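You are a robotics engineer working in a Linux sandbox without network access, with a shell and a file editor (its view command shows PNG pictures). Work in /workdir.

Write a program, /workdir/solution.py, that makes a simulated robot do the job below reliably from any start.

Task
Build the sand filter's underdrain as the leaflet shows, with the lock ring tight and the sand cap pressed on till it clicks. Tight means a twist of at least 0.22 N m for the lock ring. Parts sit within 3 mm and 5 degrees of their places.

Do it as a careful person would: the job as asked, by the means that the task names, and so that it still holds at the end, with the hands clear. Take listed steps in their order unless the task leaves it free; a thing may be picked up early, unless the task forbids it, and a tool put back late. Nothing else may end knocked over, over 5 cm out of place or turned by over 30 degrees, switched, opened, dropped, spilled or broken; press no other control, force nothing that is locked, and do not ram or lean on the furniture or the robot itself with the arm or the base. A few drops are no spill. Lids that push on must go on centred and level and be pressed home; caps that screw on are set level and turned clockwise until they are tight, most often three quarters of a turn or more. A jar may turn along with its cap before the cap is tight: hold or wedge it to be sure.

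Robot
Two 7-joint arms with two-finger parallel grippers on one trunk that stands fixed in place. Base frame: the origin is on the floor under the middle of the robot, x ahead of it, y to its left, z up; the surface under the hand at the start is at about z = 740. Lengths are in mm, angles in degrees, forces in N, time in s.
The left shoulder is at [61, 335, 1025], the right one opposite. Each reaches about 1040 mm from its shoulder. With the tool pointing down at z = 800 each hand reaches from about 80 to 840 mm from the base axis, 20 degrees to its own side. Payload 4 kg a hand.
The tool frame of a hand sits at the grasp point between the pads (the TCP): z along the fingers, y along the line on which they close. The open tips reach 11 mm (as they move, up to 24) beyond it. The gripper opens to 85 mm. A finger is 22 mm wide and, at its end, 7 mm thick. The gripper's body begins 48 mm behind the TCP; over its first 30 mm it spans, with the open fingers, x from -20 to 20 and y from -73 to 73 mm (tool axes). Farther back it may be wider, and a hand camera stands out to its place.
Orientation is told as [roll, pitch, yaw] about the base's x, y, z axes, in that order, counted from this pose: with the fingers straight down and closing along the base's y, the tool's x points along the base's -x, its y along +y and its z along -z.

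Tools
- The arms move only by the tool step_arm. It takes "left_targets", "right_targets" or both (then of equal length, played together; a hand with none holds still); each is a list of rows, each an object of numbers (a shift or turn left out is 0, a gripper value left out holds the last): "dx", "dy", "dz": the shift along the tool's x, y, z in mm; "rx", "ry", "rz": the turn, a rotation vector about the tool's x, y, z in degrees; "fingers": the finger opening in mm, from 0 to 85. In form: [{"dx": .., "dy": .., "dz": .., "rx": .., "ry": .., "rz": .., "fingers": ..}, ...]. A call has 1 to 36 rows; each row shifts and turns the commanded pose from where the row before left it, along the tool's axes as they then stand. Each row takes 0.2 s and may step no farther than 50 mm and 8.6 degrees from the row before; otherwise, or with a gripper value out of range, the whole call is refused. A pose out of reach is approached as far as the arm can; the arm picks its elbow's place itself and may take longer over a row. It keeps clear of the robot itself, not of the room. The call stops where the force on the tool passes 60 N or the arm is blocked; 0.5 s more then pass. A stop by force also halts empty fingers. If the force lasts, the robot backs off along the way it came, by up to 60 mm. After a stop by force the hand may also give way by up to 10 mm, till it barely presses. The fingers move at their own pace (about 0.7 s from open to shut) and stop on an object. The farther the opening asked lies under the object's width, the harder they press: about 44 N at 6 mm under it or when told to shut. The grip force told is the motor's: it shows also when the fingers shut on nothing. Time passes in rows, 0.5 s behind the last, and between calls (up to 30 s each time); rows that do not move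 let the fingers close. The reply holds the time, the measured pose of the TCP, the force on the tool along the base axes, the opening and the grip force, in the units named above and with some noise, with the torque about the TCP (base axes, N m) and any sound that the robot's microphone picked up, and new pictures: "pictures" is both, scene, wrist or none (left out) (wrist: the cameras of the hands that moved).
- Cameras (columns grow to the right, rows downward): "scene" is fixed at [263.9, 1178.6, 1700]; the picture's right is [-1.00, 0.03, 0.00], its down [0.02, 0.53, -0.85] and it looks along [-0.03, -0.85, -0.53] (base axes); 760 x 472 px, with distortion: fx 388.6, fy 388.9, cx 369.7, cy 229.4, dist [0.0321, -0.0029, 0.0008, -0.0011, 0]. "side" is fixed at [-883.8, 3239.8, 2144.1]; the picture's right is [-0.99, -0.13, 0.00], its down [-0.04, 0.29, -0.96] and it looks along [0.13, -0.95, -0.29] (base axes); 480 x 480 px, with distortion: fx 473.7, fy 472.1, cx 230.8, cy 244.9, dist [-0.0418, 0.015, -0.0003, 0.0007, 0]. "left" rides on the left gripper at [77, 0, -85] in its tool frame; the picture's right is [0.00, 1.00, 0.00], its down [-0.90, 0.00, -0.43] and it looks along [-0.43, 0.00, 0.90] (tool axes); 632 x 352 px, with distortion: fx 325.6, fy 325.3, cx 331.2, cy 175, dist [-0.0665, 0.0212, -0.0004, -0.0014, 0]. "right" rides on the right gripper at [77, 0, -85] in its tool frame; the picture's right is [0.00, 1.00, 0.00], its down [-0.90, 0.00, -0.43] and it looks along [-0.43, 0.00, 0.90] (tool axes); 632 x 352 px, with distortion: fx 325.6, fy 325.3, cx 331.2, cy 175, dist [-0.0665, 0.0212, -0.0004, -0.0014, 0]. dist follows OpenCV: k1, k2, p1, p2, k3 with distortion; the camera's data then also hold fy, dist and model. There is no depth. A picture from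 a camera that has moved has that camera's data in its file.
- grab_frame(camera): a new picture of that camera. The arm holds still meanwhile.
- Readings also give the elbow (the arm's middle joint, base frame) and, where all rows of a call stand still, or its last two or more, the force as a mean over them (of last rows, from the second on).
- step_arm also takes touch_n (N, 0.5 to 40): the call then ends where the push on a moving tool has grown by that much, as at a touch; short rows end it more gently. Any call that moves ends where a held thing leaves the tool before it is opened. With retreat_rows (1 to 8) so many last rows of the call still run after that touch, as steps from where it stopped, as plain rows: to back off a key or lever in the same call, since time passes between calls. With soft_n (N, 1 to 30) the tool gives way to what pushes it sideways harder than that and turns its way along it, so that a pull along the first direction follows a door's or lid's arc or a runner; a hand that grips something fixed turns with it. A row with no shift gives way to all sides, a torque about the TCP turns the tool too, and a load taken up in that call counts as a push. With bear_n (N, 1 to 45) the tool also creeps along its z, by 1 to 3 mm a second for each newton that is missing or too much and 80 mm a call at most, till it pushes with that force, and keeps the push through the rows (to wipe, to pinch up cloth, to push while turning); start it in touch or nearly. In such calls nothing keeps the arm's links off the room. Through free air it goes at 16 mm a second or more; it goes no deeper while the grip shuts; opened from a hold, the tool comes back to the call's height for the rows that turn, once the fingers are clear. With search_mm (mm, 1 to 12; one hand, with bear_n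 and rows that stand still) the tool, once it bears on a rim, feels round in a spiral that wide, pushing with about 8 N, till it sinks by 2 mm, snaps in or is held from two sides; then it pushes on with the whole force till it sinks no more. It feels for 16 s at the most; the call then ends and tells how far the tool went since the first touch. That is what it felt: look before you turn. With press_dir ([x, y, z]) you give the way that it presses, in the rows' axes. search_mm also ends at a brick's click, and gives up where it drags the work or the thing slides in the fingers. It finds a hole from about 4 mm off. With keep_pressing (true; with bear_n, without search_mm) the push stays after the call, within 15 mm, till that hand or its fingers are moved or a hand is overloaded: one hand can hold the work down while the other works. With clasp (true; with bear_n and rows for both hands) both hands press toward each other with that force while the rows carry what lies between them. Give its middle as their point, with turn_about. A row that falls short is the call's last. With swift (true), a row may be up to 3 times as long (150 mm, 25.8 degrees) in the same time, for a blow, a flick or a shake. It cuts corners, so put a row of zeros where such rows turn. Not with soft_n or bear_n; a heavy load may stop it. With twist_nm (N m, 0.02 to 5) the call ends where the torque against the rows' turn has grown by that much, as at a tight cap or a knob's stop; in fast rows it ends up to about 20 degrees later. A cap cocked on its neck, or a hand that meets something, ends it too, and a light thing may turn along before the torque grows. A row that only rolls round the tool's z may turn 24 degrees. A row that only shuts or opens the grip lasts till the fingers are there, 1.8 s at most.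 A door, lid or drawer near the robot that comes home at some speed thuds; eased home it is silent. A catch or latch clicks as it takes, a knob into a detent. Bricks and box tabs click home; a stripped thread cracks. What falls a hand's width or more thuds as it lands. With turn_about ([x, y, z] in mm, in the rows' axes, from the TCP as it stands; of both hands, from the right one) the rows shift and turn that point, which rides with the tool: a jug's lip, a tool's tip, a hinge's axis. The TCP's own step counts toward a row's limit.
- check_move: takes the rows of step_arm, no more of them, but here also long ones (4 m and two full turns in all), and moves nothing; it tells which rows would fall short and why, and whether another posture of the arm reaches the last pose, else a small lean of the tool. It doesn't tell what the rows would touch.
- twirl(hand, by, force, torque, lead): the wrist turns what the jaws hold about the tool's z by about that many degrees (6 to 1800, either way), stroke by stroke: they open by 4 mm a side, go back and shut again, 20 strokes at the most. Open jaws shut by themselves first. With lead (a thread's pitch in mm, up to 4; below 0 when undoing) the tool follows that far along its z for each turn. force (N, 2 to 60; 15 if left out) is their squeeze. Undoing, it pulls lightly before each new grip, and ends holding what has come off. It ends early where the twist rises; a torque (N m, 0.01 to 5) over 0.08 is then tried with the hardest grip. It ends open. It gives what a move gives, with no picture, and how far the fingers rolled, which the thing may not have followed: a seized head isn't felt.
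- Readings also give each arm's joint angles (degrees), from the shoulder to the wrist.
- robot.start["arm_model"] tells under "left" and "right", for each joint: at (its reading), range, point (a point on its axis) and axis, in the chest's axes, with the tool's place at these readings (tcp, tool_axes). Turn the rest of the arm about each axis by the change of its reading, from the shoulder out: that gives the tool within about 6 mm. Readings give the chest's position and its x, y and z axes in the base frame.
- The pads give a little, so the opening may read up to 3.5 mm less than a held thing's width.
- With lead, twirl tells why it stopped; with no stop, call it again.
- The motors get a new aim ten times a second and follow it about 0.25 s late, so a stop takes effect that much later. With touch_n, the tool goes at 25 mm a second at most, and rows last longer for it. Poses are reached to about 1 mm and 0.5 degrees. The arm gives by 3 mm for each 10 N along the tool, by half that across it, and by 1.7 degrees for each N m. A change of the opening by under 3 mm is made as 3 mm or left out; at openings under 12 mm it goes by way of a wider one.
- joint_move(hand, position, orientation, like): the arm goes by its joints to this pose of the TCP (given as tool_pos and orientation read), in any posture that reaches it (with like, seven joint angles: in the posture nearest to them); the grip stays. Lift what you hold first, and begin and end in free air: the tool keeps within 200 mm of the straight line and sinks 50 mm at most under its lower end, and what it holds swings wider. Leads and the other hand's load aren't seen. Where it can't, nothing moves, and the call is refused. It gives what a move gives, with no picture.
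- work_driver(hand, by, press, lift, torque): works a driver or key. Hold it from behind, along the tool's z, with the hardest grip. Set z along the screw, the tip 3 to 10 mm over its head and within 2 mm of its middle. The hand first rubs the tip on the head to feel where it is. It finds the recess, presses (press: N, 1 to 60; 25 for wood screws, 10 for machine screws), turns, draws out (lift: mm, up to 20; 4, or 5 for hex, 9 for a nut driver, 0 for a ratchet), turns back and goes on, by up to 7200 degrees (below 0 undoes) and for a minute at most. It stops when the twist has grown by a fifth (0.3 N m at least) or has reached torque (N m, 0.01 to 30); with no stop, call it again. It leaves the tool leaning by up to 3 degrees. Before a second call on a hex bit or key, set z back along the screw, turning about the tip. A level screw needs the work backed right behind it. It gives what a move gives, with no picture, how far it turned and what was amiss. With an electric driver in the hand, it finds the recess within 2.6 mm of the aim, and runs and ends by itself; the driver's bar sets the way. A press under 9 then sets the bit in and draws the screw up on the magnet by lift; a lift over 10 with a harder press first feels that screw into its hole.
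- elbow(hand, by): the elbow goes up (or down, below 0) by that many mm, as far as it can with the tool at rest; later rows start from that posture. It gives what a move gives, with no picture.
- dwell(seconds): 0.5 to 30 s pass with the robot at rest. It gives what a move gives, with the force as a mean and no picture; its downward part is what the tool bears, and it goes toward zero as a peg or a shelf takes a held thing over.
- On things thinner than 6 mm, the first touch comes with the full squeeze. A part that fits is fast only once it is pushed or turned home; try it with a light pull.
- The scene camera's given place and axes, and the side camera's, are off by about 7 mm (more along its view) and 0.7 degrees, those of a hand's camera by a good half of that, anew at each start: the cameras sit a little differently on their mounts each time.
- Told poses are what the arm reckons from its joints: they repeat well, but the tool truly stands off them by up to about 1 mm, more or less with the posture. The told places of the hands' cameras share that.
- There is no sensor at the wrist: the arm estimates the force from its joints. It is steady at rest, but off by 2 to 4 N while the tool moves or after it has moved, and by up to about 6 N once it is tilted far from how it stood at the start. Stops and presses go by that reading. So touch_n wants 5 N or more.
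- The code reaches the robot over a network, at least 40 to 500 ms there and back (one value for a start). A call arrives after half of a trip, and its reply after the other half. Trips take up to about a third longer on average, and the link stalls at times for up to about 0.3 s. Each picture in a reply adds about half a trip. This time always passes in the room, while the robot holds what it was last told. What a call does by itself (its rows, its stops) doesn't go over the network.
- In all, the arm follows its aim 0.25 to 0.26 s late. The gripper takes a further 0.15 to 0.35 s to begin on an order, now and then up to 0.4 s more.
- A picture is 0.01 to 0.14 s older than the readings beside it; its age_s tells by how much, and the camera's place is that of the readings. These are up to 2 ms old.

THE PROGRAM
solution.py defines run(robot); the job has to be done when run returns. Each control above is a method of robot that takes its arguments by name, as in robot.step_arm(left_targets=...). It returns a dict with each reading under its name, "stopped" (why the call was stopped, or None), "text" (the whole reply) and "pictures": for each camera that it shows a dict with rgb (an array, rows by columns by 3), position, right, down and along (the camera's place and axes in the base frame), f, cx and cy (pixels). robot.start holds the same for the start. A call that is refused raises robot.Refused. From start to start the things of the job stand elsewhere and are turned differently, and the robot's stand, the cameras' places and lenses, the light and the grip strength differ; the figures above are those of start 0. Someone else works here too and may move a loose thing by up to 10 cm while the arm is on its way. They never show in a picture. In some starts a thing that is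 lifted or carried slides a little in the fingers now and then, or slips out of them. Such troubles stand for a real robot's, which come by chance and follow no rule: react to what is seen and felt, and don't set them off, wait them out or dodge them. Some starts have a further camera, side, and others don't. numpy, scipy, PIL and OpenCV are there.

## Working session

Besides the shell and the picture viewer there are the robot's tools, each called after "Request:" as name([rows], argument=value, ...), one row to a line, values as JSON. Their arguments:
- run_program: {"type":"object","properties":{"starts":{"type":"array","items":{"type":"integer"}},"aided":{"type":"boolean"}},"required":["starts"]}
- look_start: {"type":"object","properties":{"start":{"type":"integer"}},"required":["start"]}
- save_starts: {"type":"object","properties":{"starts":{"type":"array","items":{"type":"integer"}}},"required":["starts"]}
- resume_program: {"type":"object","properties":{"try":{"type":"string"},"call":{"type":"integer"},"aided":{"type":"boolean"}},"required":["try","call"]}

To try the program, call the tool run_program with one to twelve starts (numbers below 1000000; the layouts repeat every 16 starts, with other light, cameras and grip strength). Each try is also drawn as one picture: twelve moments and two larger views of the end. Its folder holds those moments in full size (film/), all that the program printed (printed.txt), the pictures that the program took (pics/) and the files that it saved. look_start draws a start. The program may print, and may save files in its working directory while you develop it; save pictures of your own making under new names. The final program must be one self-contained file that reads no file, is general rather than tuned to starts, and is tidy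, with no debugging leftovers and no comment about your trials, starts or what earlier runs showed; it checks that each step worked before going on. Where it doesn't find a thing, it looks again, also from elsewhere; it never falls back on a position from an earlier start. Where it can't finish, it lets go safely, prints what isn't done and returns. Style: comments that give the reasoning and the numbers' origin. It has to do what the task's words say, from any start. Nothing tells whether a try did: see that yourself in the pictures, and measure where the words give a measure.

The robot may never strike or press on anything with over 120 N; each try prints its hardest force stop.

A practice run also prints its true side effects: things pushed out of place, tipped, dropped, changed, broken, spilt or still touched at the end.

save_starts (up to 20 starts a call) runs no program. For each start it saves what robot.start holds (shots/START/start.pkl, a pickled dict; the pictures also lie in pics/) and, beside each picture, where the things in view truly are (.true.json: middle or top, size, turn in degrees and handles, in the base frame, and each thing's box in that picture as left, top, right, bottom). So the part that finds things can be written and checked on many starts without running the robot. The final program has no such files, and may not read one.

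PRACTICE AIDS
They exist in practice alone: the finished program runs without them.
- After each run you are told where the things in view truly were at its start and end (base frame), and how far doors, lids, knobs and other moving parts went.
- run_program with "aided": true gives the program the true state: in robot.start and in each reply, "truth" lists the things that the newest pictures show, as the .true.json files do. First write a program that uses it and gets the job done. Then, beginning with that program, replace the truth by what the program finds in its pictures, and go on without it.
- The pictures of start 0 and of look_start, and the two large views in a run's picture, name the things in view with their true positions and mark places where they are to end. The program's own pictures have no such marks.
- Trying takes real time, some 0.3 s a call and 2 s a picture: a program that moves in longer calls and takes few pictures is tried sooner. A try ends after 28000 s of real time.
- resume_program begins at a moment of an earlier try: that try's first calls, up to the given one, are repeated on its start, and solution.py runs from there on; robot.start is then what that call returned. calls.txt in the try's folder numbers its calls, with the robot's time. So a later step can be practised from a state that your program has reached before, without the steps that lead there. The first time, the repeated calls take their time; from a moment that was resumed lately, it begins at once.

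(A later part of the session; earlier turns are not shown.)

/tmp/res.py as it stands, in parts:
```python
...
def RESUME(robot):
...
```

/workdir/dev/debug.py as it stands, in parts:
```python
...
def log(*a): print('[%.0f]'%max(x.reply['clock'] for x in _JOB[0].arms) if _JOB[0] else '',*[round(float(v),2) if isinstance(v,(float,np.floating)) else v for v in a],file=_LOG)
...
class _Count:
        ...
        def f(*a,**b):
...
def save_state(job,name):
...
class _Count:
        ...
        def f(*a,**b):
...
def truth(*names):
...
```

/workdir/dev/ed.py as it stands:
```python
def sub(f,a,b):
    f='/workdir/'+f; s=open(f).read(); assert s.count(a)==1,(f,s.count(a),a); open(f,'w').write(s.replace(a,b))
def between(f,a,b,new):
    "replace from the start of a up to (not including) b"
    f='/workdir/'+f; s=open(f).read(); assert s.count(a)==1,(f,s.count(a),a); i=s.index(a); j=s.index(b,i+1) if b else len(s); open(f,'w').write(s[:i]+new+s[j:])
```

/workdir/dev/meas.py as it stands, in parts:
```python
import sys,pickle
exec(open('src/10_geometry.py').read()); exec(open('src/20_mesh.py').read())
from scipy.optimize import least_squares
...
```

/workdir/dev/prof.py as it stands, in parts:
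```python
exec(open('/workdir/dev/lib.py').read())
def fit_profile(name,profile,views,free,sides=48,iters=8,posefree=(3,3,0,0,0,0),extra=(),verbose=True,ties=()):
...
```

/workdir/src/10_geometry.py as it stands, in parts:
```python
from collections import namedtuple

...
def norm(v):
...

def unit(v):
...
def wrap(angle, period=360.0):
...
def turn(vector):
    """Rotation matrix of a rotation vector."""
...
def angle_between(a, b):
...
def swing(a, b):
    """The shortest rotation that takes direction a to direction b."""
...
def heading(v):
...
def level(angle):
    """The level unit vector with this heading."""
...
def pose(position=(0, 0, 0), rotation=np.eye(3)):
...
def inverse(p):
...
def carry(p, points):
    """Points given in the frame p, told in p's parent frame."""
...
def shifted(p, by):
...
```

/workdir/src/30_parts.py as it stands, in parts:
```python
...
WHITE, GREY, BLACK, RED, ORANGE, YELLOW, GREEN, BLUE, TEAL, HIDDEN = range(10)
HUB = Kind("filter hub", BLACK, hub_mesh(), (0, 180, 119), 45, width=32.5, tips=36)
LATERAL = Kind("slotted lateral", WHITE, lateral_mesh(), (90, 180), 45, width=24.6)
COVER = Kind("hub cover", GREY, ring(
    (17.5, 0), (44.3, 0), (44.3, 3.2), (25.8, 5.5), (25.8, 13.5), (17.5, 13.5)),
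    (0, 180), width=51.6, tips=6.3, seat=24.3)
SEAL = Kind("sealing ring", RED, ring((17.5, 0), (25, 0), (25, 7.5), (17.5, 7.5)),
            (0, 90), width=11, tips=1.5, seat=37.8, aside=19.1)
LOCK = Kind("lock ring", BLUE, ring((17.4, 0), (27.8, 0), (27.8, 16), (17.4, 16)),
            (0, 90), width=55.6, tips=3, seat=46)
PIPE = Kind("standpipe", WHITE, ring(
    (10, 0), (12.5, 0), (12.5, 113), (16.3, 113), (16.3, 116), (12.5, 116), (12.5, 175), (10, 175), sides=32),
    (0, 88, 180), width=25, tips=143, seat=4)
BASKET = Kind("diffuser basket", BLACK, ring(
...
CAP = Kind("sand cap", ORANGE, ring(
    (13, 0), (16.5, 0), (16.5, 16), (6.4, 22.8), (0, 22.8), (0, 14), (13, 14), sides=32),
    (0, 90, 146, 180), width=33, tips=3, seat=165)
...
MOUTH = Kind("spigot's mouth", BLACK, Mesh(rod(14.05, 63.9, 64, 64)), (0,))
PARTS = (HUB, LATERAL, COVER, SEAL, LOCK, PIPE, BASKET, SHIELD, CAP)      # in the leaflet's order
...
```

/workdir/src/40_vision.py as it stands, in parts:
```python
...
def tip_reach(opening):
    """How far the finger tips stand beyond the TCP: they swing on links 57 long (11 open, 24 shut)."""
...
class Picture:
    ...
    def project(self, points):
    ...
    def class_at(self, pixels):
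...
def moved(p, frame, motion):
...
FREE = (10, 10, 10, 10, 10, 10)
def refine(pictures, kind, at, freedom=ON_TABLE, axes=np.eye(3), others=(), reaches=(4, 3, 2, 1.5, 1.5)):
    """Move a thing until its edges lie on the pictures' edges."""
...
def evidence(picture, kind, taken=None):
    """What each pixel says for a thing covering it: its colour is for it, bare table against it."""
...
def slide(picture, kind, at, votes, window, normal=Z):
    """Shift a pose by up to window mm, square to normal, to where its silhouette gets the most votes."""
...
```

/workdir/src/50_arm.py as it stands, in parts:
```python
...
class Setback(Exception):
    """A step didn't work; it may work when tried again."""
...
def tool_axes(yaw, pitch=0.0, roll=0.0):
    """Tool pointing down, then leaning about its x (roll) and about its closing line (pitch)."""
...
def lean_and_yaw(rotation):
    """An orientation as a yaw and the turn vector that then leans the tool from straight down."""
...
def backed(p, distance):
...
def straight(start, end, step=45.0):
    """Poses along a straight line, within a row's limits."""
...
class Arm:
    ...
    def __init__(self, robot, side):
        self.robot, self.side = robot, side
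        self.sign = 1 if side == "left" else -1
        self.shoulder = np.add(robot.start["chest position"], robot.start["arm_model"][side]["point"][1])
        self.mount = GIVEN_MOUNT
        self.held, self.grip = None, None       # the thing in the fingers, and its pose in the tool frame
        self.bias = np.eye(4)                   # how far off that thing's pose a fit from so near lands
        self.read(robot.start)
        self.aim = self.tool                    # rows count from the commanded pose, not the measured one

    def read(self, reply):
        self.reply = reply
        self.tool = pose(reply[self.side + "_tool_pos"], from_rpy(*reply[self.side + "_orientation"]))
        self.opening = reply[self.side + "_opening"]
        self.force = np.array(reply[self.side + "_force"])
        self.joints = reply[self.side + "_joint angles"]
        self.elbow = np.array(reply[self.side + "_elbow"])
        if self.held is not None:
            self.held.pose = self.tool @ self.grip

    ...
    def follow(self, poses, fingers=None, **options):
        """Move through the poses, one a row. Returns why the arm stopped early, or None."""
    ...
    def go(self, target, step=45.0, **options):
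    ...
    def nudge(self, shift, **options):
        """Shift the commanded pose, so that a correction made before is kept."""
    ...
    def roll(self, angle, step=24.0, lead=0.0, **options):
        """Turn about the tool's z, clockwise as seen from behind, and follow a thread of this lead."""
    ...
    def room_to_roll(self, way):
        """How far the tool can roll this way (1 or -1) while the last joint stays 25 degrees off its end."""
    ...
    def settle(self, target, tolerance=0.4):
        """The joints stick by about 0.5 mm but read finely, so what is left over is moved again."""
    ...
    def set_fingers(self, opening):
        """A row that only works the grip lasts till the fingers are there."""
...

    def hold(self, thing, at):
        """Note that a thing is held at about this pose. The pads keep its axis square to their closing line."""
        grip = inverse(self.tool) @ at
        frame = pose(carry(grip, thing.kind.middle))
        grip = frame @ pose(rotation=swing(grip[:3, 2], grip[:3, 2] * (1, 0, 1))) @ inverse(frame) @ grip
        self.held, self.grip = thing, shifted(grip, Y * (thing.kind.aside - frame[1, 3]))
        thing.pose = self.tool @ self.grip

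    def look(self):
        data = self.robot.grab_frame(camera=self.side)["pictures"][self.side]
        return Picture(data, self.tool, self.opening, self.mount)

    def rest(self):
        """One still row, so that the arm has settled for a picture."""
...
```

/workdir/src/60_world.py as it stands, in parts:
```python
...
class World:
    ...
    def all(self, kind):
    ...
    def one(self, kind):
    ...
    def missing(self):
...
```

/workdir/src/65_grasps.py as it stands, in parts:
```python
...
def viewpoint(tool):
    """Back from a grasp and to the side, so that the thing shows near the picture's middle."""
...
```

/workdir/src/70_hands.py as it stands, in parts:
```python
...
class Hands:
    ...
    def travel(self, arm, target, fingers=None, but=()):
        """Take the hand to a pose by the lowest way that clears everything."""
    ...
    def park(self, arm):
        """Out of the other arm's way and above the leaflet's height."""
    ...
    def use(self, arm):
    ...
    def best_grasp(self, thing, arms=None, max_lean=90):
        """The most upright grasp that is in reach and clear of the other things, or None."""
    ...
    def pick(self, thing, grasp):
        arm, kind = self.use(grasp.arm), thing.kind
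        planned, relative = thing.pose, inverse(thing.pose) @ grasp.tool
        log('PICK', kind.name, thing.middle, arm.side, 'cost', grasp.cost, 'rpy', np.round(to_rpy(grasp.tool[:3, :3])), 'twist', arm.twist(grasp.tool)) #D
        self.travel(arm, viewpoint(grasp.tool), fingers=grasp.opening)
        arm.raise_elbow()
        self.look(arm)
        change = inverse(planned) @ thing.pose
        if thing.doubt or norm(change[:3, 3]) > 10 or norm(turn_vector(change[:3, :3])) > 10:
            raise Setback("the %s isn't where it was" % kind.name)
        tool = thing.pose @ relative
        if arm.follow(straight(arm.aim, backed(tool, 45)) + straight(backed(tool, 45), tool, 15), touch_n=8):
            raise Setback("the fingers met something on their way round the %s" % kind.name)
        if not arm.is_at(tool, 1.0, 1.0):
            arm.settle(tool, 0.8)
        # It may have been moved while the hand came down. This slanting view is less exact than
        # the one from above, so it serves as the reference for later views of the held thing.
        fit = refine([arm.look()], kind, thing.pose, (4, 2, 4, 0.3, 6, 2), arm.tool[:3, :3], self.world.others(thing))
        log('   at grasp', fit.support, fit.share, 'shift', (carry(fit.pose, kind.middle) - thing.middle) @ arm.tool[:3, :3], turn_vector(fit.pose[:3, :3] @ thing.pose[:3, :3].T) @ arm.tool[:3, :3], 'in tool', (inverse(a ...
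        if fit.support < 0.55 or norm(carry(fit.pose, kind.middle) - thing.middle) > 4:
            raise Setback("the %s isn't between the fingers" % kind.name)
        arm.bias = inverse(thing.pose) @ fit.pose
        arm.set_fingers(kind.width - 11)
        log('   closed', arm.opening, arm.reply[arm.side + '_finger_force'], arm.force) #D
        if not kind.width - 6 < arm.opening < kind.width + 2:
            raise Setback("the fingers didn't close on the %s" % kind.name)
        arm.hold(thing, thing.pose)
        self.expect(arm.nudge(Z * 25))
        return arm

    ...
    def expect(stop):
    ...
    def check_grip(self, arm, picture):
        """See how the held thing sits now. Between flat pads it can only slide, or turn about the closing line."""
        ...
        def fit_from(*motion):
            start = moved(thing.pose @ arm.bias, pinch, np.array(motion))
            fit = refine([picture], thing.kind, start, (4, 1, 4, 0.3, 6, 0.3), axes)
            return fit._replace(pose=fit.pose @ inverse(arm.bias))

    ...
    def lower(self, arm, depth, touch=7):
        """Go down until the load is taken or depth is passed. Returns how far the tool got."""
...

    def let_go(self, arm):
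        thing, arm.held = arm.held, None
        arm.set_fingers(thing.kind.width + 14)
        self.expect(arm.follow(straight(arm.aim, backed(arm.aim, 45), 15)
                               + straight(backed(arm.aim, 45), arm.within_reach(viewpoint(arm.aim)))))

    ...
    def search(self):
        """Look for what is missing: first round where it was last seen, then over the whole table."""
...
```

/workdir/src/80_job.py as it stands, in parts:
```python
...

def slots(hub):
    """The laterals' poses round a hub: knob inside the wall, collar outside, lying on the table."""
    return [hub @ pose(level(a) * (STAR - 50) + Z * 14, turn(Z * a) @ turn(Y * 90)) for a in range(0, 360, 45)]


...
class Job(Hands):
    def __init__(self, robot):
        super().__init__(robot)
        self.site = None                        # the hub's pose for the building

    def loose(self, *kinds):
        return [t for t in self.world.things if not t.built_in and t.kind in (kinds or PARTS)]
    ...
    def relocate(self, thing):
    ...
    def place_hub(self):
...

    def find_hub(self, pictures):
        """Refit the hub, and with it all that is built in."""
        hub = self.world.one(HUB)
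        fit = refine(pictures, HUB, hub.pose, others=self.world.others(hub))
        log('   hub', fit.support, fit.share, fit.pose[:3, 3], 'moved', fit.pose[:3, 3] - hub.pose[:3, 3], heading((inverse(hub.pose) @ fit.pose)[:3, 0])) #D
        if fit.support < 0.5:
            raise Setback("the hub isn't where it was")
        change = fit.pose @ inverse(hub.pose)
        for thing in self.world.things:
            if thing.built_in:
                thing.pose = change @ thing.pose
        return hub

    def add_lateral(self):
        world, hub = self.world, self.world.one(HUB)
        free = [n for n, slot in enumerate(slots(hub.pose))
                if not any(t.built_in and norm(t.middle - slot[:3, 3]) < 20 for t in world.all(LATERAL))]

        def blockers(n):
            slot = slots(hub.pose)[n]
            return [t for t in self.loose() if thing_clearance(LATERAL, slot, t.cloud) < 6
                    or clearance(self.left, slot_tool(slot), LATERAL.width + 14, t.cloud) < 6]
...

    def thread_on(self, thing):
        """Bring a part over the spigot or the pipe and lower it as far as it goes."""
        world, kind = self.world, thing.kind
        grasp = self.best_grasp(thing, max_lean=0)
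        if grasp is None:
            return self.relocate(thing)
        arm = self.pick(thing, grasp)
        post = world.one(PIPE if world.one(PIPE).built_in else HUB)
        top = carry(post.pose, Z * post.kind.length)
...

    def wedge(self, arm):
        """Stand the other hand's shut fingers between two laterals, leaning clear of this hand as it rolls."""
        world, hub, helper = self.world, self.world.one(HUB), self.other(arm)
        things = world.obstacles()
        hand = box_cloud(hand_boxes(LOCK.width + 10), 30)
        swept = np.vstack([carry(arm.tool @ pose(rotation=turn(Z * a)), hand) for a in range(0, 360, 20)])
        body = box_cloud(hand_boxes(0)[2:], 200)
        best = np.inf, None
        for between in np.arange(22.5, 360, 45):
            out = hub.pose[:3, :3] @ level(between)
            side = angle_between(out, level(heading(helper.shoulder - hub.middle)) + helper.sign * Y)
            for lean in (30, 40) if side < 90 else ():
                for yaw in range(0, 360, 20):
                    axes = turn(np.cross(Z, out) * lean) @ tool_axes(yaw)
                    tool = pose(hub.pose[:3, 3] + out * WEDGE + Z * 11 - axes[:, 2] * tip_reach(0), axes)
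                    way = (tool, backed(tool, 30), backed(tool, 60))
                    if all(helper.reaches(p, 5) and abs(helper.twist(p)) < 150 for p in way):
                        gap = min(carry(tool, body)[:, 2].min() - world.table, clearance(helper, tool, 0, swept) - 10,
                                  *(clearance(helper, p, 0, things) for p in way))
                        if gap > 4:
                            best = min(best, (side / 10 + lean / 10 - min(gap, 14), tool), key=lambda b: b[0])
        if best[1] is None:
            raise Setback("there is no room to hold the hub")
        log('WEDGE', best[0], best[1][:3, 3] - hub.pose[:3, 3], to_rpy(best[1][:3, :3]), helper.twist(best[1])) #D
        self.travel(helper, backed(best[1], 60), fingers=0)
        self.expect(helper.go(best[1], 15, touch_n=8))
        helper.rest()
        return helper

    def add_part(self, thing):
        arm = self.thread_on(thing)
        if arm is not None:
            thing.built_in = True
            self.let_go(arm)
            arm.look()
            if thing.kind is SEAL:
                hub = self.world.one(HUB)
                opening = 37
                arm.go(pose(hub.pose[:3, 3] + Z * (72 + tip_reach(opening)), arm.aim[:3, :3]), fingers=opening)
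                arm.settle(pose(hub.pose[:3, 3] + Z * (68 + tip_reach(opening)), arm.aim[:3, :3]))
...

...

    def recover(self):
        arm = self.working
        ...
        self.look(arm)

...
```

```bash
cd /workdir && export OMP_NUM_THREADS=1 && python3 - <<'EOF'
import sys; sys.path.insert(0,'/workdir/dev')
from ed import *
between('src/50_arm.py','    def hold(self','    def look(self','''    def hold(self, thing, at):
        """Note that a thing is held at about this pose. The pads keep its axis square to their closing line."""
        kind, grip = thing.kind, inverse(self.tool) @ at
        axis, middle = unit(grip[:3, 2] * (1, 0, 1)), carry(grip, kind.middle)
        if kind.period:
            axes = swing(grip[:3, 2], axis) @ grip[:3, :3]
        else:                                   # a round thing's y is taken along the tool's
            axes = np.column_stack([np.cross(Y, axis), Y, axis])
        middle[1] = kind.aside
        self.held, self.grip = thing, pose(middle - axes @ kind.middle, axes)
        thing.pose = self.tool @ self.grip

''')
sub('src/50_arm.py','''        self.reply = reply
''','''        self.reply = reply
        self.sounds += re.findall(r"heard[^\\n]*", reply.get("text", ""))
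''')
sub('src/50_arm.py','''        self.read(robot.start)
''','''        self.sounds = []                        # what the microphone picked up in this arm's calls
        self.read(robot.start)
''')
sub('src/10_geometry.py','from collections','import re\nfrom collections')
sub('src/70_hands.py',"arm.bias = inverse(thing.pose) @ fit.pose","arm.bias = inverse(arm.tool) @ fit.pose @ inverse(thing.pose) @ arm.tool")
sub('src/70_hands.py','''            start = moved(thing.pose @ arm.bias, pinch, np.array(motion))''','''            start = moved(arm.tool @ arm.bias @ arm.grip, pinch, np.array(motion))''')
sub('src/70_hands.py','''fit._replace(pose=fit.pose @ inverse(arm.bias))''','''fit._replace(pose=arm.tool @ inverse(arm.tool @ arm.bias) @ fit.pose)''')
sub('src/70_hands.py','''    def let_go(self, arm):
        thing, arm.held = arm.held, None
        arm.set_fingers(thing.kind.width + 14)''','''    def let_go(self, arm):
        thing, arm.held = arm.held, None
        arm.set_fingers(thing.kind.width + (7 if thing.kind.aside else 14))''')
sub('src/30_parts.py',"width=25, tips=143, seat=4","width=25, tips=132, seat=4")
between('src/80_job.py','    def find_hub(self','    def add_lateral(self','''    def built(self, kind):
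        return next((t for t in self.world.all(kind) if t.built_in), None)

    def refit(self, pictures, thing, kind=None):
        """Refit one built-in part, or a feature of it, and move all that is built in along with it."""
        kind, others = kind or thing.kind, self.world.others(thing)
        fit = refine(pictures, kind, thing.pose, others=others, reaches=(5, 3, 2, 1.5, 1.5))
        if fit.support < 0.6 and kind is thing.kind:
            start = slide(pictures[0], kind, thing.pose, evidence(pictures[0], kind), 110)[1]
            fit = max(fit, refine(pictures, kind, start, others=others), key=lambda f: f.support)
        change = fit.pose @ inverse(thing.pose)
        log('   refit', kind.name, fit.support, fit.share, fit.pose[:3, 3], 'moved', fit.pose[:3, 3] - thing.pose[:3, 3], heading(change[:3, 0])) #D
        if fit.support < 0.5:
            raise Setback("the %s isn't where it was" % kind.name)
        for other in self.world.things:
            if other.built_in:
                other.pose = change @ other.pose

    def find_hub(self, pictures):
        """The hub slides easily, so it is looked for each time, by the parts of it that still show."""
        hub = self.world.one(HUB)
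        self.refit(pictures, self.built(LOCK) or self.built(COVER) or hub)
        if self.built(COVER) and not self.built(LOCK):
            self.refit(pictures, hub, MOUTH)    # the cover has a millimetre of play
        return hub

    def find_laterals(self, pictures):
        """Refit the laterals under the cover, and from their necks the hub's turn. Returns those that were seen."""
        hub, laterals, seen = self.world.one(HUB), self.world.all(LATERAL), []
        spokes = np.array([level(a) * r + Z * 20 for a in range(0, 360, 45) for r in range(60, 130, 8)])

        def white(yaw):
            points = carry(hub.pose, spokes @ turn(Z * yaw).T)
            return sum(np.isin(p.class_at(p.project(points)), (WHITE, GREY)).sum() for p in pictures)

        yaws = np.arange(-22.5, 22.5, 1.5)
        counts = np.array([white(yaw) for yaw in yaws])
        yaw = heading(sum(level(8 * a) for a in yaws[counts > 0.7 * counts.max()])) / 8
        hub.pose = hub.pose @ pose(rotation=turn(Z * yaw))
        for lateral, slot in zip(laterals, slots(hub.pose)):
            lateral.pose = slot
        for lateral in laterals:
            fit = refine(pictures, LATERAL, lateral.pose, others=self.world.others(lateral), reaches=(6, 4, 3, 2, 1.5))
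            if fit.support > 0.65 and fit.share > 0.6:
                lateral.pose = fit.pose
                seen.append(lateral)
        if seen:
            necks = [heading(carry(inverse(hub.pose) @ t.pose, Z * -42)) for t in seen]
            hub.pose = hub.pose @ pose(rotation=turn(Z * np.median(wrap(np.array(necks), 45))))
        log('   laterals', len(seen), heading(hub.pose[:3, 0]), [np.round(self.off_slot(t)[1:], 1) for t in seen]) #D
        return seen

    def off_slot(self, lateral):
        """The slot nearest to a lateral, and how many mm and degrees it lies off that."""
        slot = min(slots(self.world.one(HUB).pose), key=lambda s: norm(s[:3, 3] - lateral.middle))
        return slot, norm(lateral.middle - slot[:3, 3]), wrap(heading(lateral.axis) - heading(slot[:3, 2]))

''')
between('src/80_job.py','    def thread_on(self','    def wedge(self','''    def line_up(self, arm, twist):
        """Look at the spigot or the pipe from just beside the held part. Returns the frame at its top."""
        kind, post = arm.held.kind, self.built(PIPE) or self.built(HUB)
        top = carry(post.pose, Z * post.kind.length)
        yaw = min(range(0, 360, 10), key=lambda a: abs(arm.twist(pose(top, tool_axes(a))) - twist))
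        self.travel(arm, pose(top + level(yaw) * (kind.radius + 18) + Z * 22, turn(Z * yaw)) @ inverse(arm.grip))
        picture = arm.look()
        self.check_grip(arm, picture)
        if post.kind is HUB:
            self.find_hub([picture])
        else:
            self.find_pipe([picture])
        return pose(carry(post.pose, Z * post.kind.length), swing(Z, post.axis) @ turn(Z * yaw))

    def find_pipe(self, pictures):
        """The pipe may lean a little in the bore."""
        pipe = self.built(PIPE)
        fit = refine(pictures, PIPE, pipe.pose, (3, 3, 0, 1, 1, 0), others=self.world.others(pipe), reaches=(8, 5, 3, 2, 1.5))
        log('   pipe', fit.support, fit.share, fit.pose[:3, 3] - self.world.one(HUB).pose[:3, 3], fit.pose[:3, 2] * 175) #D
        if fit.support < 0.5:
            raise Setback("the standpipe isn't where it was")
        pipe.pose = fit.pose

    def hook_seal(self, arm, top):
        """The inner finger fills the seal's hole, so the seal has to drop the last 22 mm. It only drops if no
        part of it lies on the rim: its far side is hooked over the spigot, drawn up against it, and levelled."""
        def at(out, up, tilt):
            return top @ pose((0, out, up), turn(X * -tilt)) @ inverse(arm.grip)

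        # A tilt of 12 degrees puts the far side 3 mm under the rim and the near side 4 mm over it.
        arm.settle(at(2, 9, 12))
        self.expect(arm.go(at(2, 0.5, 12), 4, touch_n=7))
        self.expect(arm.go(at(-1.2, 0.5, 12)))
        arm.follow([at(-0.9, -0.5, 8), at(-0.6, -1.5, 4), at(-0.3, -2.2, 2), at(-0.2, -3.5, 1)], touch_n=6)

    def thread_on(self, arm):
        """Lower the held part over the spigot or the pipe, or the pipe into the spigot, as far as it goes."""
        thing, kind = arm.held, arm.held.kind
        for _ in range(3):
            top = self.line_up(arm, -140 if kind is LOCK else np.clip(arm.twist(arm.tool), -100, 100))
            if kind is SEAL:
                return self.hook_seal(arm, top)
            arm.settle(top @ pose(Z * 5) @ inverse(arm.grip))
            self.lower(arm, 75)
            log('   lowered', carry(inverse(top), thing.pose[:3, 3]), 'height', thing.pose[2, 3] - self.world.table, 'seat', kind.seat, arm.force) #D
            if thing.pose[2, 3] < top[2, 3] - 3:
                return None
            self.expect(arm.nudge(Z * 15))
        raise Setback("the %s doesn't go on" % kind.name)

''')
between('src/80_job.py','    def add_part(self','    def recover(self','''    def tighten(self):
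        """Screw the lock ring down in strokes while the other hand holds the star back and feels the twist."""
        hub, ring = self.built(HUB), self.built(LOCK)
        arm = self.use(self.working)

        def over_ring(yaw):
            return pose(ring.pose[:3, 3] + Z * (LOCK.tips + tip_reach(LOCK.width)), tool_axes(yaw))

        yaw = min(range(0, 360, 10), key=lambda a: abs(arm.twist(over_ring(a)) + 140))
        self.travel(arm, viewpoint(over_ring(yaw)), fingers=LOCK.width + 12)
        picture = arm.look()
        self.find_hub([picture])
        self.find_laterals([picture])
        self.expect(arm.follow(straight(arm.aim, backed(over_ring(yaw), 30)) + straight(backed(over_ring(yaw), 30), over_ring(yaw), 15), touch_n=8))
        arm.settle(over_ring(yaw), 0.6)
        helper = self.wedge(arm)
        lever, idle = carry(helper.tool, Z * 18) - hub.pose[:3, 3], helper.force
        for _ in range(8):
            arm.set_fingers(LOCK.width - 11)
            if arm.opening < LOCK.width - 6:
                raise Setback("the fingers didn't close on the lock ring")
            arm.nudge(-Z * 1.5)                 # about 3 N, to keep the thread in touch
            room, start, stop = arm.room_to_roll(1), arm.tool, None
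            # The ring's height is known to about 0.5 mm, so the last 1.2 mm are turned slowly.
            fast = np.clip((ring.pose[2, 3] - self.world.table - LOCK.seat - 1.2) / LEAD * 360, 0, room)
            if fast:
                stop = arm.roll(fast, lead=LEAD, twist_nm=0.5)
            if not stop and fast < room:
                stop = arm.roll(room - fast, 1.5, LEAD, twist_nm=0.25)
            turned = heading((inverse(start) @ arm.tool)[:3, 0]) % 360
            ring.pose = shifted(ring.pose, -Z * LEAD * turned / 360)
            log('   stroke', room, fast, turned, stop, ring.pose[2, 3] - self.world.table, arm.tool[:3, 3]) #D
            # A stop by torque lets the arm go slack, so the twist is built up again in plain steps.
            for step in range(1, 21) if stop else ():
                self.expect(arm.roll(1))
                helper.read(arm.reply)
                twist = np.cross(helper.force - idle, lever)[2] / 1000
                log('   twist', twist, arm.reply[arm.side + '_torque'][2]) #D
                if twist > TIGHT:
                    self.tight = True
                    self.expect(arm.roll(-step))
                    break
            if self.tight:
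                break
            arm.set_fingers(LOCK.width + 11)
            self.expect(arm.go(pose((*arm.tool[:2, 3], over_ring(0)[2, 3]), tool_axes(lean_and_yaw(arm.tool[:3, :3])[1]))))
            self.expect(arm.roll(-arm.room_to_roll(-1)))
        self.expect(helper.go(backed(helper.aim, 70)))
        self.park(helper)
        if not self.tight:
            raise Setback("the lock ring doesn't get tight")
        # The laterals have 6 degrees of play and trail when the hub turns. Turned on till all
        # of them trail, and then back by half of the 7 degrees that take up the play, they point straight out.
        arm.roll(12, 3)
        arm.roll(-3.7, 1)
        ring.pose = pose((*arm.tool[:2, 3], self.world.table + LOCK.seat))
        arm.held = ring
        arm.grip = inverse(arm.tool) @ ring.pose
        self.let_go(arm)
        picture = arm.look()
        self.find_hub([picture])
        self.find_laterals([picture])
        truth('lateral', 'filter hub', 'lock') #D

    def add_part(self, thing):
        grasp = self.best_grasp(thing, max_lean=0)
        if grasp is None:
            return self.relocate(thing)
        arm = self.pick(thing, grasp)
        self.thread_on(arm)
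        if thing.kind is LOCK:
            arm.nudge(-Z * 1.5)
            height = thing.pose[2, 3]
            self.expect(arm.roll(120, lead=LEAD))
        thing.built_in = True
        self.let_go(arm)
        hub = self.built(HUB)
        if thing.kind is SEAL:
            thing.pose = shifted(hub.pose, Z * SEAL.seat)
        picture = arm.look()
        fit = refine([picture], thing.kind, thing.pose, FREE, others=self.world.others(thing))
        log('   seated', fit.support, fit.share, fit.pose[:3, 3] - hub.pose[:3, 3], angle_between(fit.pose[:3, 2], Z)) #D
        truth(thing.kind.name, 'filter hub') #D

    def press_cap(self):
        arm, cap = self.use(self.working), self.built(CAP)
        top = carry(cap.pose, Z * CAP.length)
        tool = pose(top + Z * tip_reach(0), tool_axes(lean_and_yaw(arm.aim[:3, :3])[1]))
        self.travel(arm, backed(tool, 12), fingers=0)
        arm.settle(backed(tool, 8), 0.6)
        self.lower(arm, 25)
        for push in (15, 25, 35, 45):
            arm.follow([arm.aim] * 8, bear_n=push)
            log('   press', push, arm.tool[2, 3] - tip_reach(0) - self.world.table, arm.force, arm.sounds) #D
        self.clicked = True
        arm.go(viewpoint(arm.aim))
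        arm.look()
        truth('cap', 'pipe', 'shield', 'basket', 'hub') #D

    def next_step(self):
        if self.world.missing():
            return self.search()
        if self.loose(HUB):
            return self.place_hub()
        if self.loose(LATERAL):
            return self.add_lateral()
        if self.built(LOCK) and not self.tight:
            return self.tighten()
        if self.loose():
            return self.add_part(min(self.loose(), key=lambda t: PARTS.index(t.kind)))
        return self.press_cap()

''')
sub('src/80_job.py','''        self.site = None                        # the hub's pose for the building
''','''        self.site = None                        # the hub's pose for the building
        self.tight = self.clicked = False
''')
sub('src/80_job.py','''

def slots(hub)''','''LEAD = 3.0                                      # the lock ring's travel in one turn
TIGHT = 0.38                                    # N m: the 0.22 asked for, and ample for the reading's error of 0.07


def slots(hub)''')
EOF
cat > dev/m_b.py <<'EOF'
def run(robot):
    import traceback
    j=RESUME(robot)
    try:
        for k in range(9):
            j.next_step(); save_state(j,'s%d'%k)
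            if j.clicked: break
    except Exception: print(traceback.format_exc()[-900:]); log(traceback.format_exc())
EOF
dev/resume.sh runs/011_start3/cover.state dev/m_b.py
```

```text
1823 solution.py
```

Request:
resume_program(try="011_start3", call=250, aided=true)

```text
start 3: the program ran to its end; ended at 794 s after 181 calls; force stops 0; side effects: none; picture: runs/023_start3/film.png
truly, at the start (base frame, mm): filter hub middle [606.0, 113.0, 772.0], turned -104.0 degrees; slotted lateral middle [336.0, 166.0, 754.0], turned -167.0 degrees; slotted lateral middle [756.0, 300.0, 754.0], turned 149.0 degrees; slotted lateral middle [397.0, 282.0, 754.0], turned -63.0 degrees; slotted lateral middle [356.0, 8.0, 754.0], turned -96.0 degrees; slotted lateral middle [301.0, 296.0, 754.0], turned -49.0 degrees; slotted lateral middle [606.0, 426.0, 754.0], turned -6.0 degrees; slotted lateral middle [450.0, 81.0, 754.0], turned 129.0 degrees; slotted lateral middle [529.0, 315.0, 754.0], turned -46.0 degrees; hub cover middle [487.0, -104.0, 747.0], turned -168.0 degrees; standpipe middle [487.0, -455.0, 827.0], turned 102.0 degrees; diffuser basket middle [601.0, -262.0, 756.0], turned 101.0 degrees; diffuser shield middle [306.0, -123.0, 746.0], turned 94.0 degrees; lock ring middle [594.0, -118.0, 748.0], turned -97.0 degrees; sand cap middle [463.0, -200.0, 751.0], turned -58.0 degrees; leaflet middle [808.0, 0.0, 873.0], turned -85.0 degrees
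truly, at the end (base frame, mm): filter hub middle [517.0, 90.0, 772.0], turned -126.0 degrees; slotted lateral middle [448.0, 138.0, 754.0], turned 146.0 degrees; slotted lateral middle [502.0, 173.0, 754.0], turned 101.0 degrees; slotted lateral middle [469.0, 21.0, 754.0], turned -124.0 degrees; slotted lateral middle [532.0, 7.0, 754.0], turned -79.0 degrees; slotted lateral middle [586.0, 42.0, 754.0], turned -34.0 degrees; slotted lateral middle [600.0, 105.0, 754.0], turned 11.0 degrees; slotted lateral middle [565.0, 159.0, 754.0], turned 56.0 degrees; slotted lateral middle [434.0, 75.0, 754.0], turned -169.0 degrees; hub cover middle [516.0, 90.0, 771.0], turned 178.0 degrees; standpipe middle [516.0, 90.0, 861.0], turned 157.0 degrees; diffuser basket middle [517.0, 90.0, 905.0], turned 131.0 degrees; diffuser shield middle [517.0, 90.0, 927.0], turned 99.0 degrees; lock ring middle [517.0, 90.0, 794.0], turned 32.0 degrees; sand cap middle [516.0, 90.0, 949.0], turned -33.0 degrees; leaflet middle [808.0, 0.0, 873.0], turned -85.0 degrees
```

```bash
cd /workdir && cat > dev/lg.sh <<'EOF'
#!/bin/bash
# lg.sh NNN [width] : a run's log, shortened
cat /workdir/runs/$1*/log.txt | grep -v "settle" | sed "s/'size': [^]]*], //; s/'name': //; s/np.float64//g; s/array//g; s/the commanded pose is now the measured one//" | cut -c1-${2:-200}
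EOF
chmod +x dev/lg.sh; dev/lg.sh 023
```

```text
[478] PICK sealing ring [ 378.84 -361.99  744.18] right cost 6.03 rpy [  0.  -0. 180.] twist -1.37
[484]   pic 82 right [ 358.  -342.5  837.6]
[489]   pic 83 right [ 379.7 -340.8  767.2]
[489]    at grasp 0.96 0.77 shift [-0.36  0.12  1.31] [-0.02 -1.26 -0.  ] in tool [ 0.22 18.71 26.8 ] q [-6.9, 33.3, -6.4, 130.0, 12.2, 17.2, -10.0]
[491]    closed 10.1 24.7 [-0.8  0.6  2.2]
[496]   pic 84 right [476.   74.5 855.3]
[496]    grip [ 0.19 19.1  26.7 ] free 0.98 0.6 [-0.28 -0.15  0.36] [-0.02 -0.18  0.  ] 10.1
[496]    refit hub cover 0.85 0.78 [520.32  88.52 764.84] moved [-0.31 -0.21  0.  ] -0.0
[496]    refit spigot's mouth 1.0 1.0 [520.8   88.39 740.59] moved [-0.29  0.18  0.  ] -0.0
[507]   pic 85 right [493.   88.4 898.1]
[507]    seated 0.94 0.67 [ 0.31 -0.6  36.37] 2.14
[507]       TRUE {'filter hub', 'centre': [521.0, 89.0, 772.0], 'yaw': -97.0, 'tilt': 0, 'foot_top_z': [740.0, 804.0]}
[507]       TRUE {'sealing ring', 'centre': [522.0, 88.0, 782.0], 'yaw': 83.0, 'tilt': 0, 'foot_top_z': [778.0, 786.0]}
[507] STATE s0 calls 20
[507] PICK lock ring [ 592.34 -118.28  748.43] right cost 0.14 rpy [   0.   -0. -165.] twist 7.2
[510]   pic 86 right [ 573.7 -124.3  833.9]
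[515]   pic 87 right [ 593.4 -117.8  763.5]
[515]    at grasp 0.91 1.0 shift [-0.39 -0.76  1.96] [-0.03 -1.09 -0.  ] in tool [ 0.01  0.33 23.07] q [15.2, 53.8, -11.8, 77.5, 12.3, 49.9, -15.0]
[517]    closed 55.2 24.7 [ 0.3 -1.   1. ]
[524]   pic 88 right [566.4  88.6 848.2]
[524]    grip [-0.22  0.   23.57] free 0.97 0.81 [ 0.02  0.35 -0.26] [-0.01  0.02  0.  ] 55.2
[524]    refit hub cover 0.87 0.51 [520.09  88.72 764.84] moved [0.06 0.02 0.  ] -0.0
[524]    refit spigot's mouth 1.0 1.0 [520.68  88.29 740.59] moved [-0.18 -0.12  0.  ] -0.0
[530]    lowered [ 0.3   0.58 -8.6 ] height 55.56 seat 46 [0.9 0.2 1. ]
[537]   pic 89 right [509.5  70.9 886.3]
[537]    seated 0.96 0.83 [-0.31 -0.16 52.88] 1.09
[537]       TRUE {'filter hub', 'centre': [521.0, 88.0, 772.0], 'yaw': -101.0, 'tilt': 0, 'foot_top_z': [740.0, 804.0]}
[537]       TRUE {'lock ring', 'centre': [521.0, 88.0, 802.0], 'yaw': -52.0, 'tilt': 0, 'foot_top_z': [794.0, 810.0]}
[537] STATE s1 calls 38
[542]   pic 90 right [541.3  88.3 888.5]
[542]    refit lock ring 0.97 0.83 [520.54  87.34 795.1 ] moved [-0.18 -0.61  0.  ] -0.0
[542]    laterals 3 33.8 [([4.9, 6.4]), ([5.5, 6.5]), ([3.8, 5.1])]
[547] WEDGE -6.03 [-23.54 117.87  32.35] [-29.517032055179897, -5.620489359647884, 1.481750573043884] -121.1
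[567]    stroke 293.3 293.3 293.2 None 52.22 [520.9  86.8 815.6]
[582]    stroke 240.3 240.3 240.8 None 50.21 [520.8  86.6 811.8]
[597]    stroke 242.6 242.6 242.8 None 48.19 [521.4  86.9 811.5]
[624]    follow right {'twist_nm': 0.25} [520.1  86.9 809.7] F [ 0.6 -1.7  1.5] open 55.9 stopped in row 25 (right hand): the torque grew by the amount asked; 
[624]    stroke 243.4 118.54 207.5 stopped in row 25 (right hand): the torque grew by the amount asked;  46.46 [520.1  86.9 809.7]
[625]    twist 0.05 0.17
[626]    twist 0.16 0.32
[627]    twist 0.26 0.42
[628]    twist 0.31 0.41
[629]    twist 0.32 0.44
[630]    twist 0.31 0.47
[631]    twist 0.29 0.48
[632]    twist 0.31 0.47
[633]    twist 0.32 0.44
[634]    twist 0.31 0.41
[635]    twist 0.27 0.41
[636]    twist 0.22 0.42
[637]    twist 0.23 0.41
[638]    twist 0.16 0.29
[639]    twist 0.05 0.27
[640]    twist 0.06 0.22
[641]    twist 0.03 0.22
[642]    twist 0.11 0.4
[643]    twist 0.19 0.5
[644]    twist 0.26 0.56
[654]    follow right {'twist_nm': 0.25} [520.   87.1 809.8] F [0.7 1.5 2.4] open 55.7 stopped in row 3 (right hand): the torque grew by the amount asked; 
[654]    stroke 247.7 0.0 1.8 stopped in row 3 (right hand): the torque grew by the amount asked;  46.44 [520.   87.1 809.8]
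[655]    twist 0.11 0.19
[656]    twist 0.25 0.42
[657]    twist 0.35 0.51
[658]    twist 0.41 0.58
[671]   pic 91 right [538.1  78.6 880.1]
[671]    refit lock ring 0.92 0.84 [516.32  88.8  786.43] moved [-3.88  1.5   0.  ] 0.0
[671]    laterals 4 53.92 [([2.1, 2.4]), ([2.1, 2.3]), ([1.8, 2.3]), ([1.9, 2.4])]
[671]       TRUE {'filter hub', 'centre': [517.0, 89.0, 772.0], 'yaw': -125.0, 'tilt': 0, 'foot_top_z': [740.0, 804.0]}
[671]       TRUE {'slotted lateral', 'centre': [449.0, 137.0, 754.0], 'yaw': 146.0, 'tilt': 0, 'foot_top_z': [740.0, 768.0]}
[671]       TRUE {'slotted lateral', 'centre': [503.0, 172.0, 754.0], 'yaw': 101.0, 'tilt': 0, 'foot_top_z': [740.0, 768.0]}
[671]       TRUE {'slotted lateral', 'centre': [469.0, 21.0, 754.0], 'yaw': -124.0, 'tilt': 0, 'foot_top_z': [740.0, 768.0]}
[671]       TRUE {'slotted lateral', 'centre': [532.0, 7.0, 754.0], 'yaw': -79.0, 'tilt': 0, 'foot_top_z': [740.0, 768.0]}
[671]       TRUE {'slotted lateral', 'centre': [586.0, 41.0, 754.0], 'yaw': -34.0, 'tilt': 0, 'foot_top_z': [740.0, 768.0]}
[671]       TRUE {'slotted lateral', 'centre': [600.0, 104.0, 754.0], 'yaw': 11.0, 'tilt': 0, 'foot_top_z': [740.0, 768.0]}
[671]       TRUE {'slotted lateral', 'centre': [565.0, 158.0, 754.0], 'yaw': 56.0, 'tilt': 0, 'foot_top_z': [740.0, 768.0]}
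[671]       TRUE {'slotted lateral', 'centre': [435.0, 75.0, 754.0], 'yaw': -169.0, 'tilt': 0, 'foot_top_z': [740.0, 768.0]}
[671]       TRUE {'lock ring', 'centre': [517.0, 89.0, 794.0], 'yaw': 32.0, 'tilt': 0, 'foot_top_z': [786.0, 802.0]}
[671] STATE s2 calls 106
[671] PICK standpipe [ 484.4  -453.82  827.93] right cost 0.01 rpy [  0.  -0. 165.] twist -0.62
[677]   pic 92 right [ 464.2 -448.8  966.6]
[682]   pic 93 right [ 486.4 -455.4  896.9]
[682]    at grasp 0.79 1.0 shift [-0.11 -0.4  -0.05] [-0.17 -0.31  0.  ] in tool [ -0.38  -0.54 156.47] q [-30.8, 29.6, -21.1, 99.2, 13.0, 53.6, -10.7]
[684]    closed 24.7 24.2 [ 0.4 -1.3  1.3]
[690]   pic 94 right [487.   66.  984.9]
[690]    grip [  1.05   0.   156.56] free 0.82 0.68 [-0.14 -0.43  2.1 ] [ 0.18 -0.34 -0.  ] 24.7
[690]    refit lock ring 0.98 0.85 [516.33  88.45 786.43] moved [ 0.01 -0.34  0.  ] 0.0
[698]    lowered [ -1.52  -0.84 -32.54] height 31.63 seat 4 [0.7 0.2 1.5]
[701]   pic 95 right [ 499.    74.3 1000.2]
[701]    seated 0.75 0.83 [-0.84  0.93 36.  ] 0.49
[701]       TRUE {'filter hub', 'centre': [516.0, 90.0, 772.0], 'yaw': -126.0, 'tilt': 0, 'foot_top_z': [740.0, 804.0]}
[701]       TRUE {'standpipe', 'centre': [516.0, 90.0, 861.0], 'yaw': 157.0, 'tilt': 0, 'foot_top_z': [774.0, 949.0]}
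[701] STATE s3 calls 123
[701] PICK diffuser basket [ 600.   -261.74  756.43] right cost 0.14 rpy [   0.   -0. -165.] twist -7.24
[704]   pic 96 right [ 580.7 -266.8  846.7]
[709]   pic 97 right [ 600.8 -262.5  776.3]
[709]    at grasp 0.85 1.0 shift [ 0.13 -0.27  1.43] [-0.05 -0.93  0.  ] in tool [-0.44 -0.16 35.87] q [-6.4, 51.9, -24.0, 83.6, 24.6, 50.1, -10.4]
[711]    closed 57.6 25.3 [-1.1 -0.6  2.2]
[715]   pic 98 right [ 485.4   54.7 1004.5]
[715]    grip [-0.69  0.   36.77] free 0.94 0.8 [-0.13 -0.07 -0.34] [-0.02 -0.14  0.  ] 57.1
[715]    pipe 0.9 0.94 [-0.67  1.5  31.46] [ -0.9   -0.62 175.  ]
[724]    lowered [ -0.7   -0.34 -57.4 ] height 149.23 seat 120 [1.1 0.2 1.3]
[727]   pic 99 right [501.9  74.7 995.3]
[727]    seated 0.84 0.91 [ -1.63   0.39 147.68] 2.67
[727]       TRUE {'filter hub', 'centre': [516.0, 90.0, 772.0], 'yaw': -126.0, 'tilt': 0, 'foot_top_z': [740.0, 804.0]}
[727]       TRUE {'diffuser basket', 'centre': [516.0, 91.0, 905.0], 'yaw': 131.0, 'tilt': 0, 'foot_top_z': [889.0, 921.0]}
[727] STATE s4 calls 139
[727] PICK diffuser shield [ 306.2  -124.88  746.43] right cost 0.09 rpy [   0.   -0. -135.] twist -4.42
[731]   pic 100 right [ 292.9 -139.9  839.8]
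[735]   pic 101 right [ 305.9 -124.4  769. ]
[735]    at grasp 0.85 0.87 shift [-0.86 -0.28  2.31] [-0.01 -1.56 -0.  ] in tool [ 0.65 -0.25 28.56] q [23.9, 35.1, -21.4, 129.2, 35.2, 21.5, -29.7]
[737]    closed 35.3 24.5 [0.8 0.  2.1]
[741]   pic 102 right [485.1  51.9 998.4]
[741]    grip [ 0.65  0.   28.66] free 0.86 0.68 [ 0.06 -0.06 -0.19] [-0.    0.19 -0.  ] 35.3
[741]    pipe 0.96 0.68 [-0.42  0.75 31.46] [ -0.83  -0.02 175.  ]
[749]    lowered [ -0.76  -0.35 -25.42] height 181.2 seat 152 [0.5 0.9 2.3]
[752]   pic 103 right [ 501.7   74.3 1019.9]
[752]    seated 0.81 0.77 [ -1.3    0.88 179.57] 2.17
[752]       TRUE {'filter hub', 'centre': [516.0, 90.0, 772.0], 'yaw': -126.0, 'tilt': 0, 'foot_top_z': [740.0, 804.0]}
[752]       TRUE {'diffuser shield', 'centre': [516.0, 90.0, 927.0], 'yaw': 98.0, 'tilt': 0, 'foot_top_z': [921.0, 933.0]}
[752] STATE s5 calls 155
[752] PICK sand cap [ 462.44 -201.84  751.83] right cost 0.07 rpy [   0.   -0. -165.] twist 3.37
[756]   pic 104 right [ 442.8 -207.5  838. ]
[762]   pic 105 right [ 462.7 -200.2  767.2]
[762]    at grasp 0.98 1.0 shift [-0.36 -0.29  1.35] [-0.01  0.82  0.  ] in tool [-0.57  0.31 26.77] q [5.2, 41.3, -18.4, 110.3, 23.3, 32.1, -24.3]
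[764]    closed 32.9 23.4 [-0.6  0.6  1.5]
[768]   pic 106 right [489.8  67.5 995.9]
[768]    grip [-0.55  0.   26.77] free 0.98 0.57 [-0.34 -0.07  0.62] [ 0.   -0.39 -0.  ] 32.9
[768]    pipe 0.96 0.37 [-0.57  1.02 31.46] [ -0.97  -0.06 175.  ]
[774]    lowered [-0.49 -0.03 -8.66] height 197.96 seat 165 [-1.   1.1  1.4]
[777]   pic 107 right [ 499.    76.5 1034.1]
[777]    seated 0.99 1.0 [ -1.19   1.05 197.21] 0.63
[777]       TRUE {'filter hub', 'centre': [516.0, 90.0, 772.0], 'yaw': -126.0, 'tilt': 0, 'foot_top_z': [740.0, 804.0]}
[777]       TRUE {'sand cap', 'centre': [516.0, 90.0, 950.0], 'yaw': -34.0, 'tilt': 0, 'foot_top_z': [938.0, 961.0]}
[777] STATE s6 calls 172
[785]    press 15 219.88 [-1.3 -0.2 14.2] []
[787]    follow right {'bear_n': 25} [516.1  91.3 983.7] F [-0.6 -0.5 25.4] open 0.0 heard: snap
[787]    press 25 218.88 [-0.6 -0.5 25.4] ['heard: snap']
[789]    press 35 218.88 [-2.1 -0.7 34.5] ['heard: snap']
[792]    press 45 218.88 [-1.9 -2.7 44.2] ['heard: snap']
[793]   pic 108 right [ 500.6   76.7 1019.7]
[793]       TRUE {'filter hub', 'centre': [517.0, 90.0, 772.0], 'yaw': -126.0, 'tilt': 0, 'foot_top_z': [740.0, 804.0]}
[793]       TRUE {'hub cover', 'centre': [516.0, 90.0, 771.0], 'yaw': 178.0, 'tilt': 0, 'foot_top_z': [764.0, 778.0]}
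[793]       TRUE {'standpipe', 'centre': [516.0, 90.0, 862.0], 'yaw': 157.0, 'tilt': 0, 'foot_top_z': [774.0, 949.0]}
[793]       TRUE {'diffuser basket', 'centre': [517.0, 90.0, 905.0], 'yaw': 131.0, 'tilt': 0, 'foot_top_z': [889.0, 921.0]}
[793]       TRUE {'diffuser shield', 'centre': [517.0, 90.0, 927.0], 'yaw': 99.0, 'tilt': 0, 'foot_top_z': [921.0, 933.0]}
[793]       TRUE {'sand cap', 'centre': [516.0, 89.0, 949.0], 'yaw': -33.0, 'tilt': 0, 'foot_top_z': [937.0, 960.0]}
[793] STATE s7 calls 181
```

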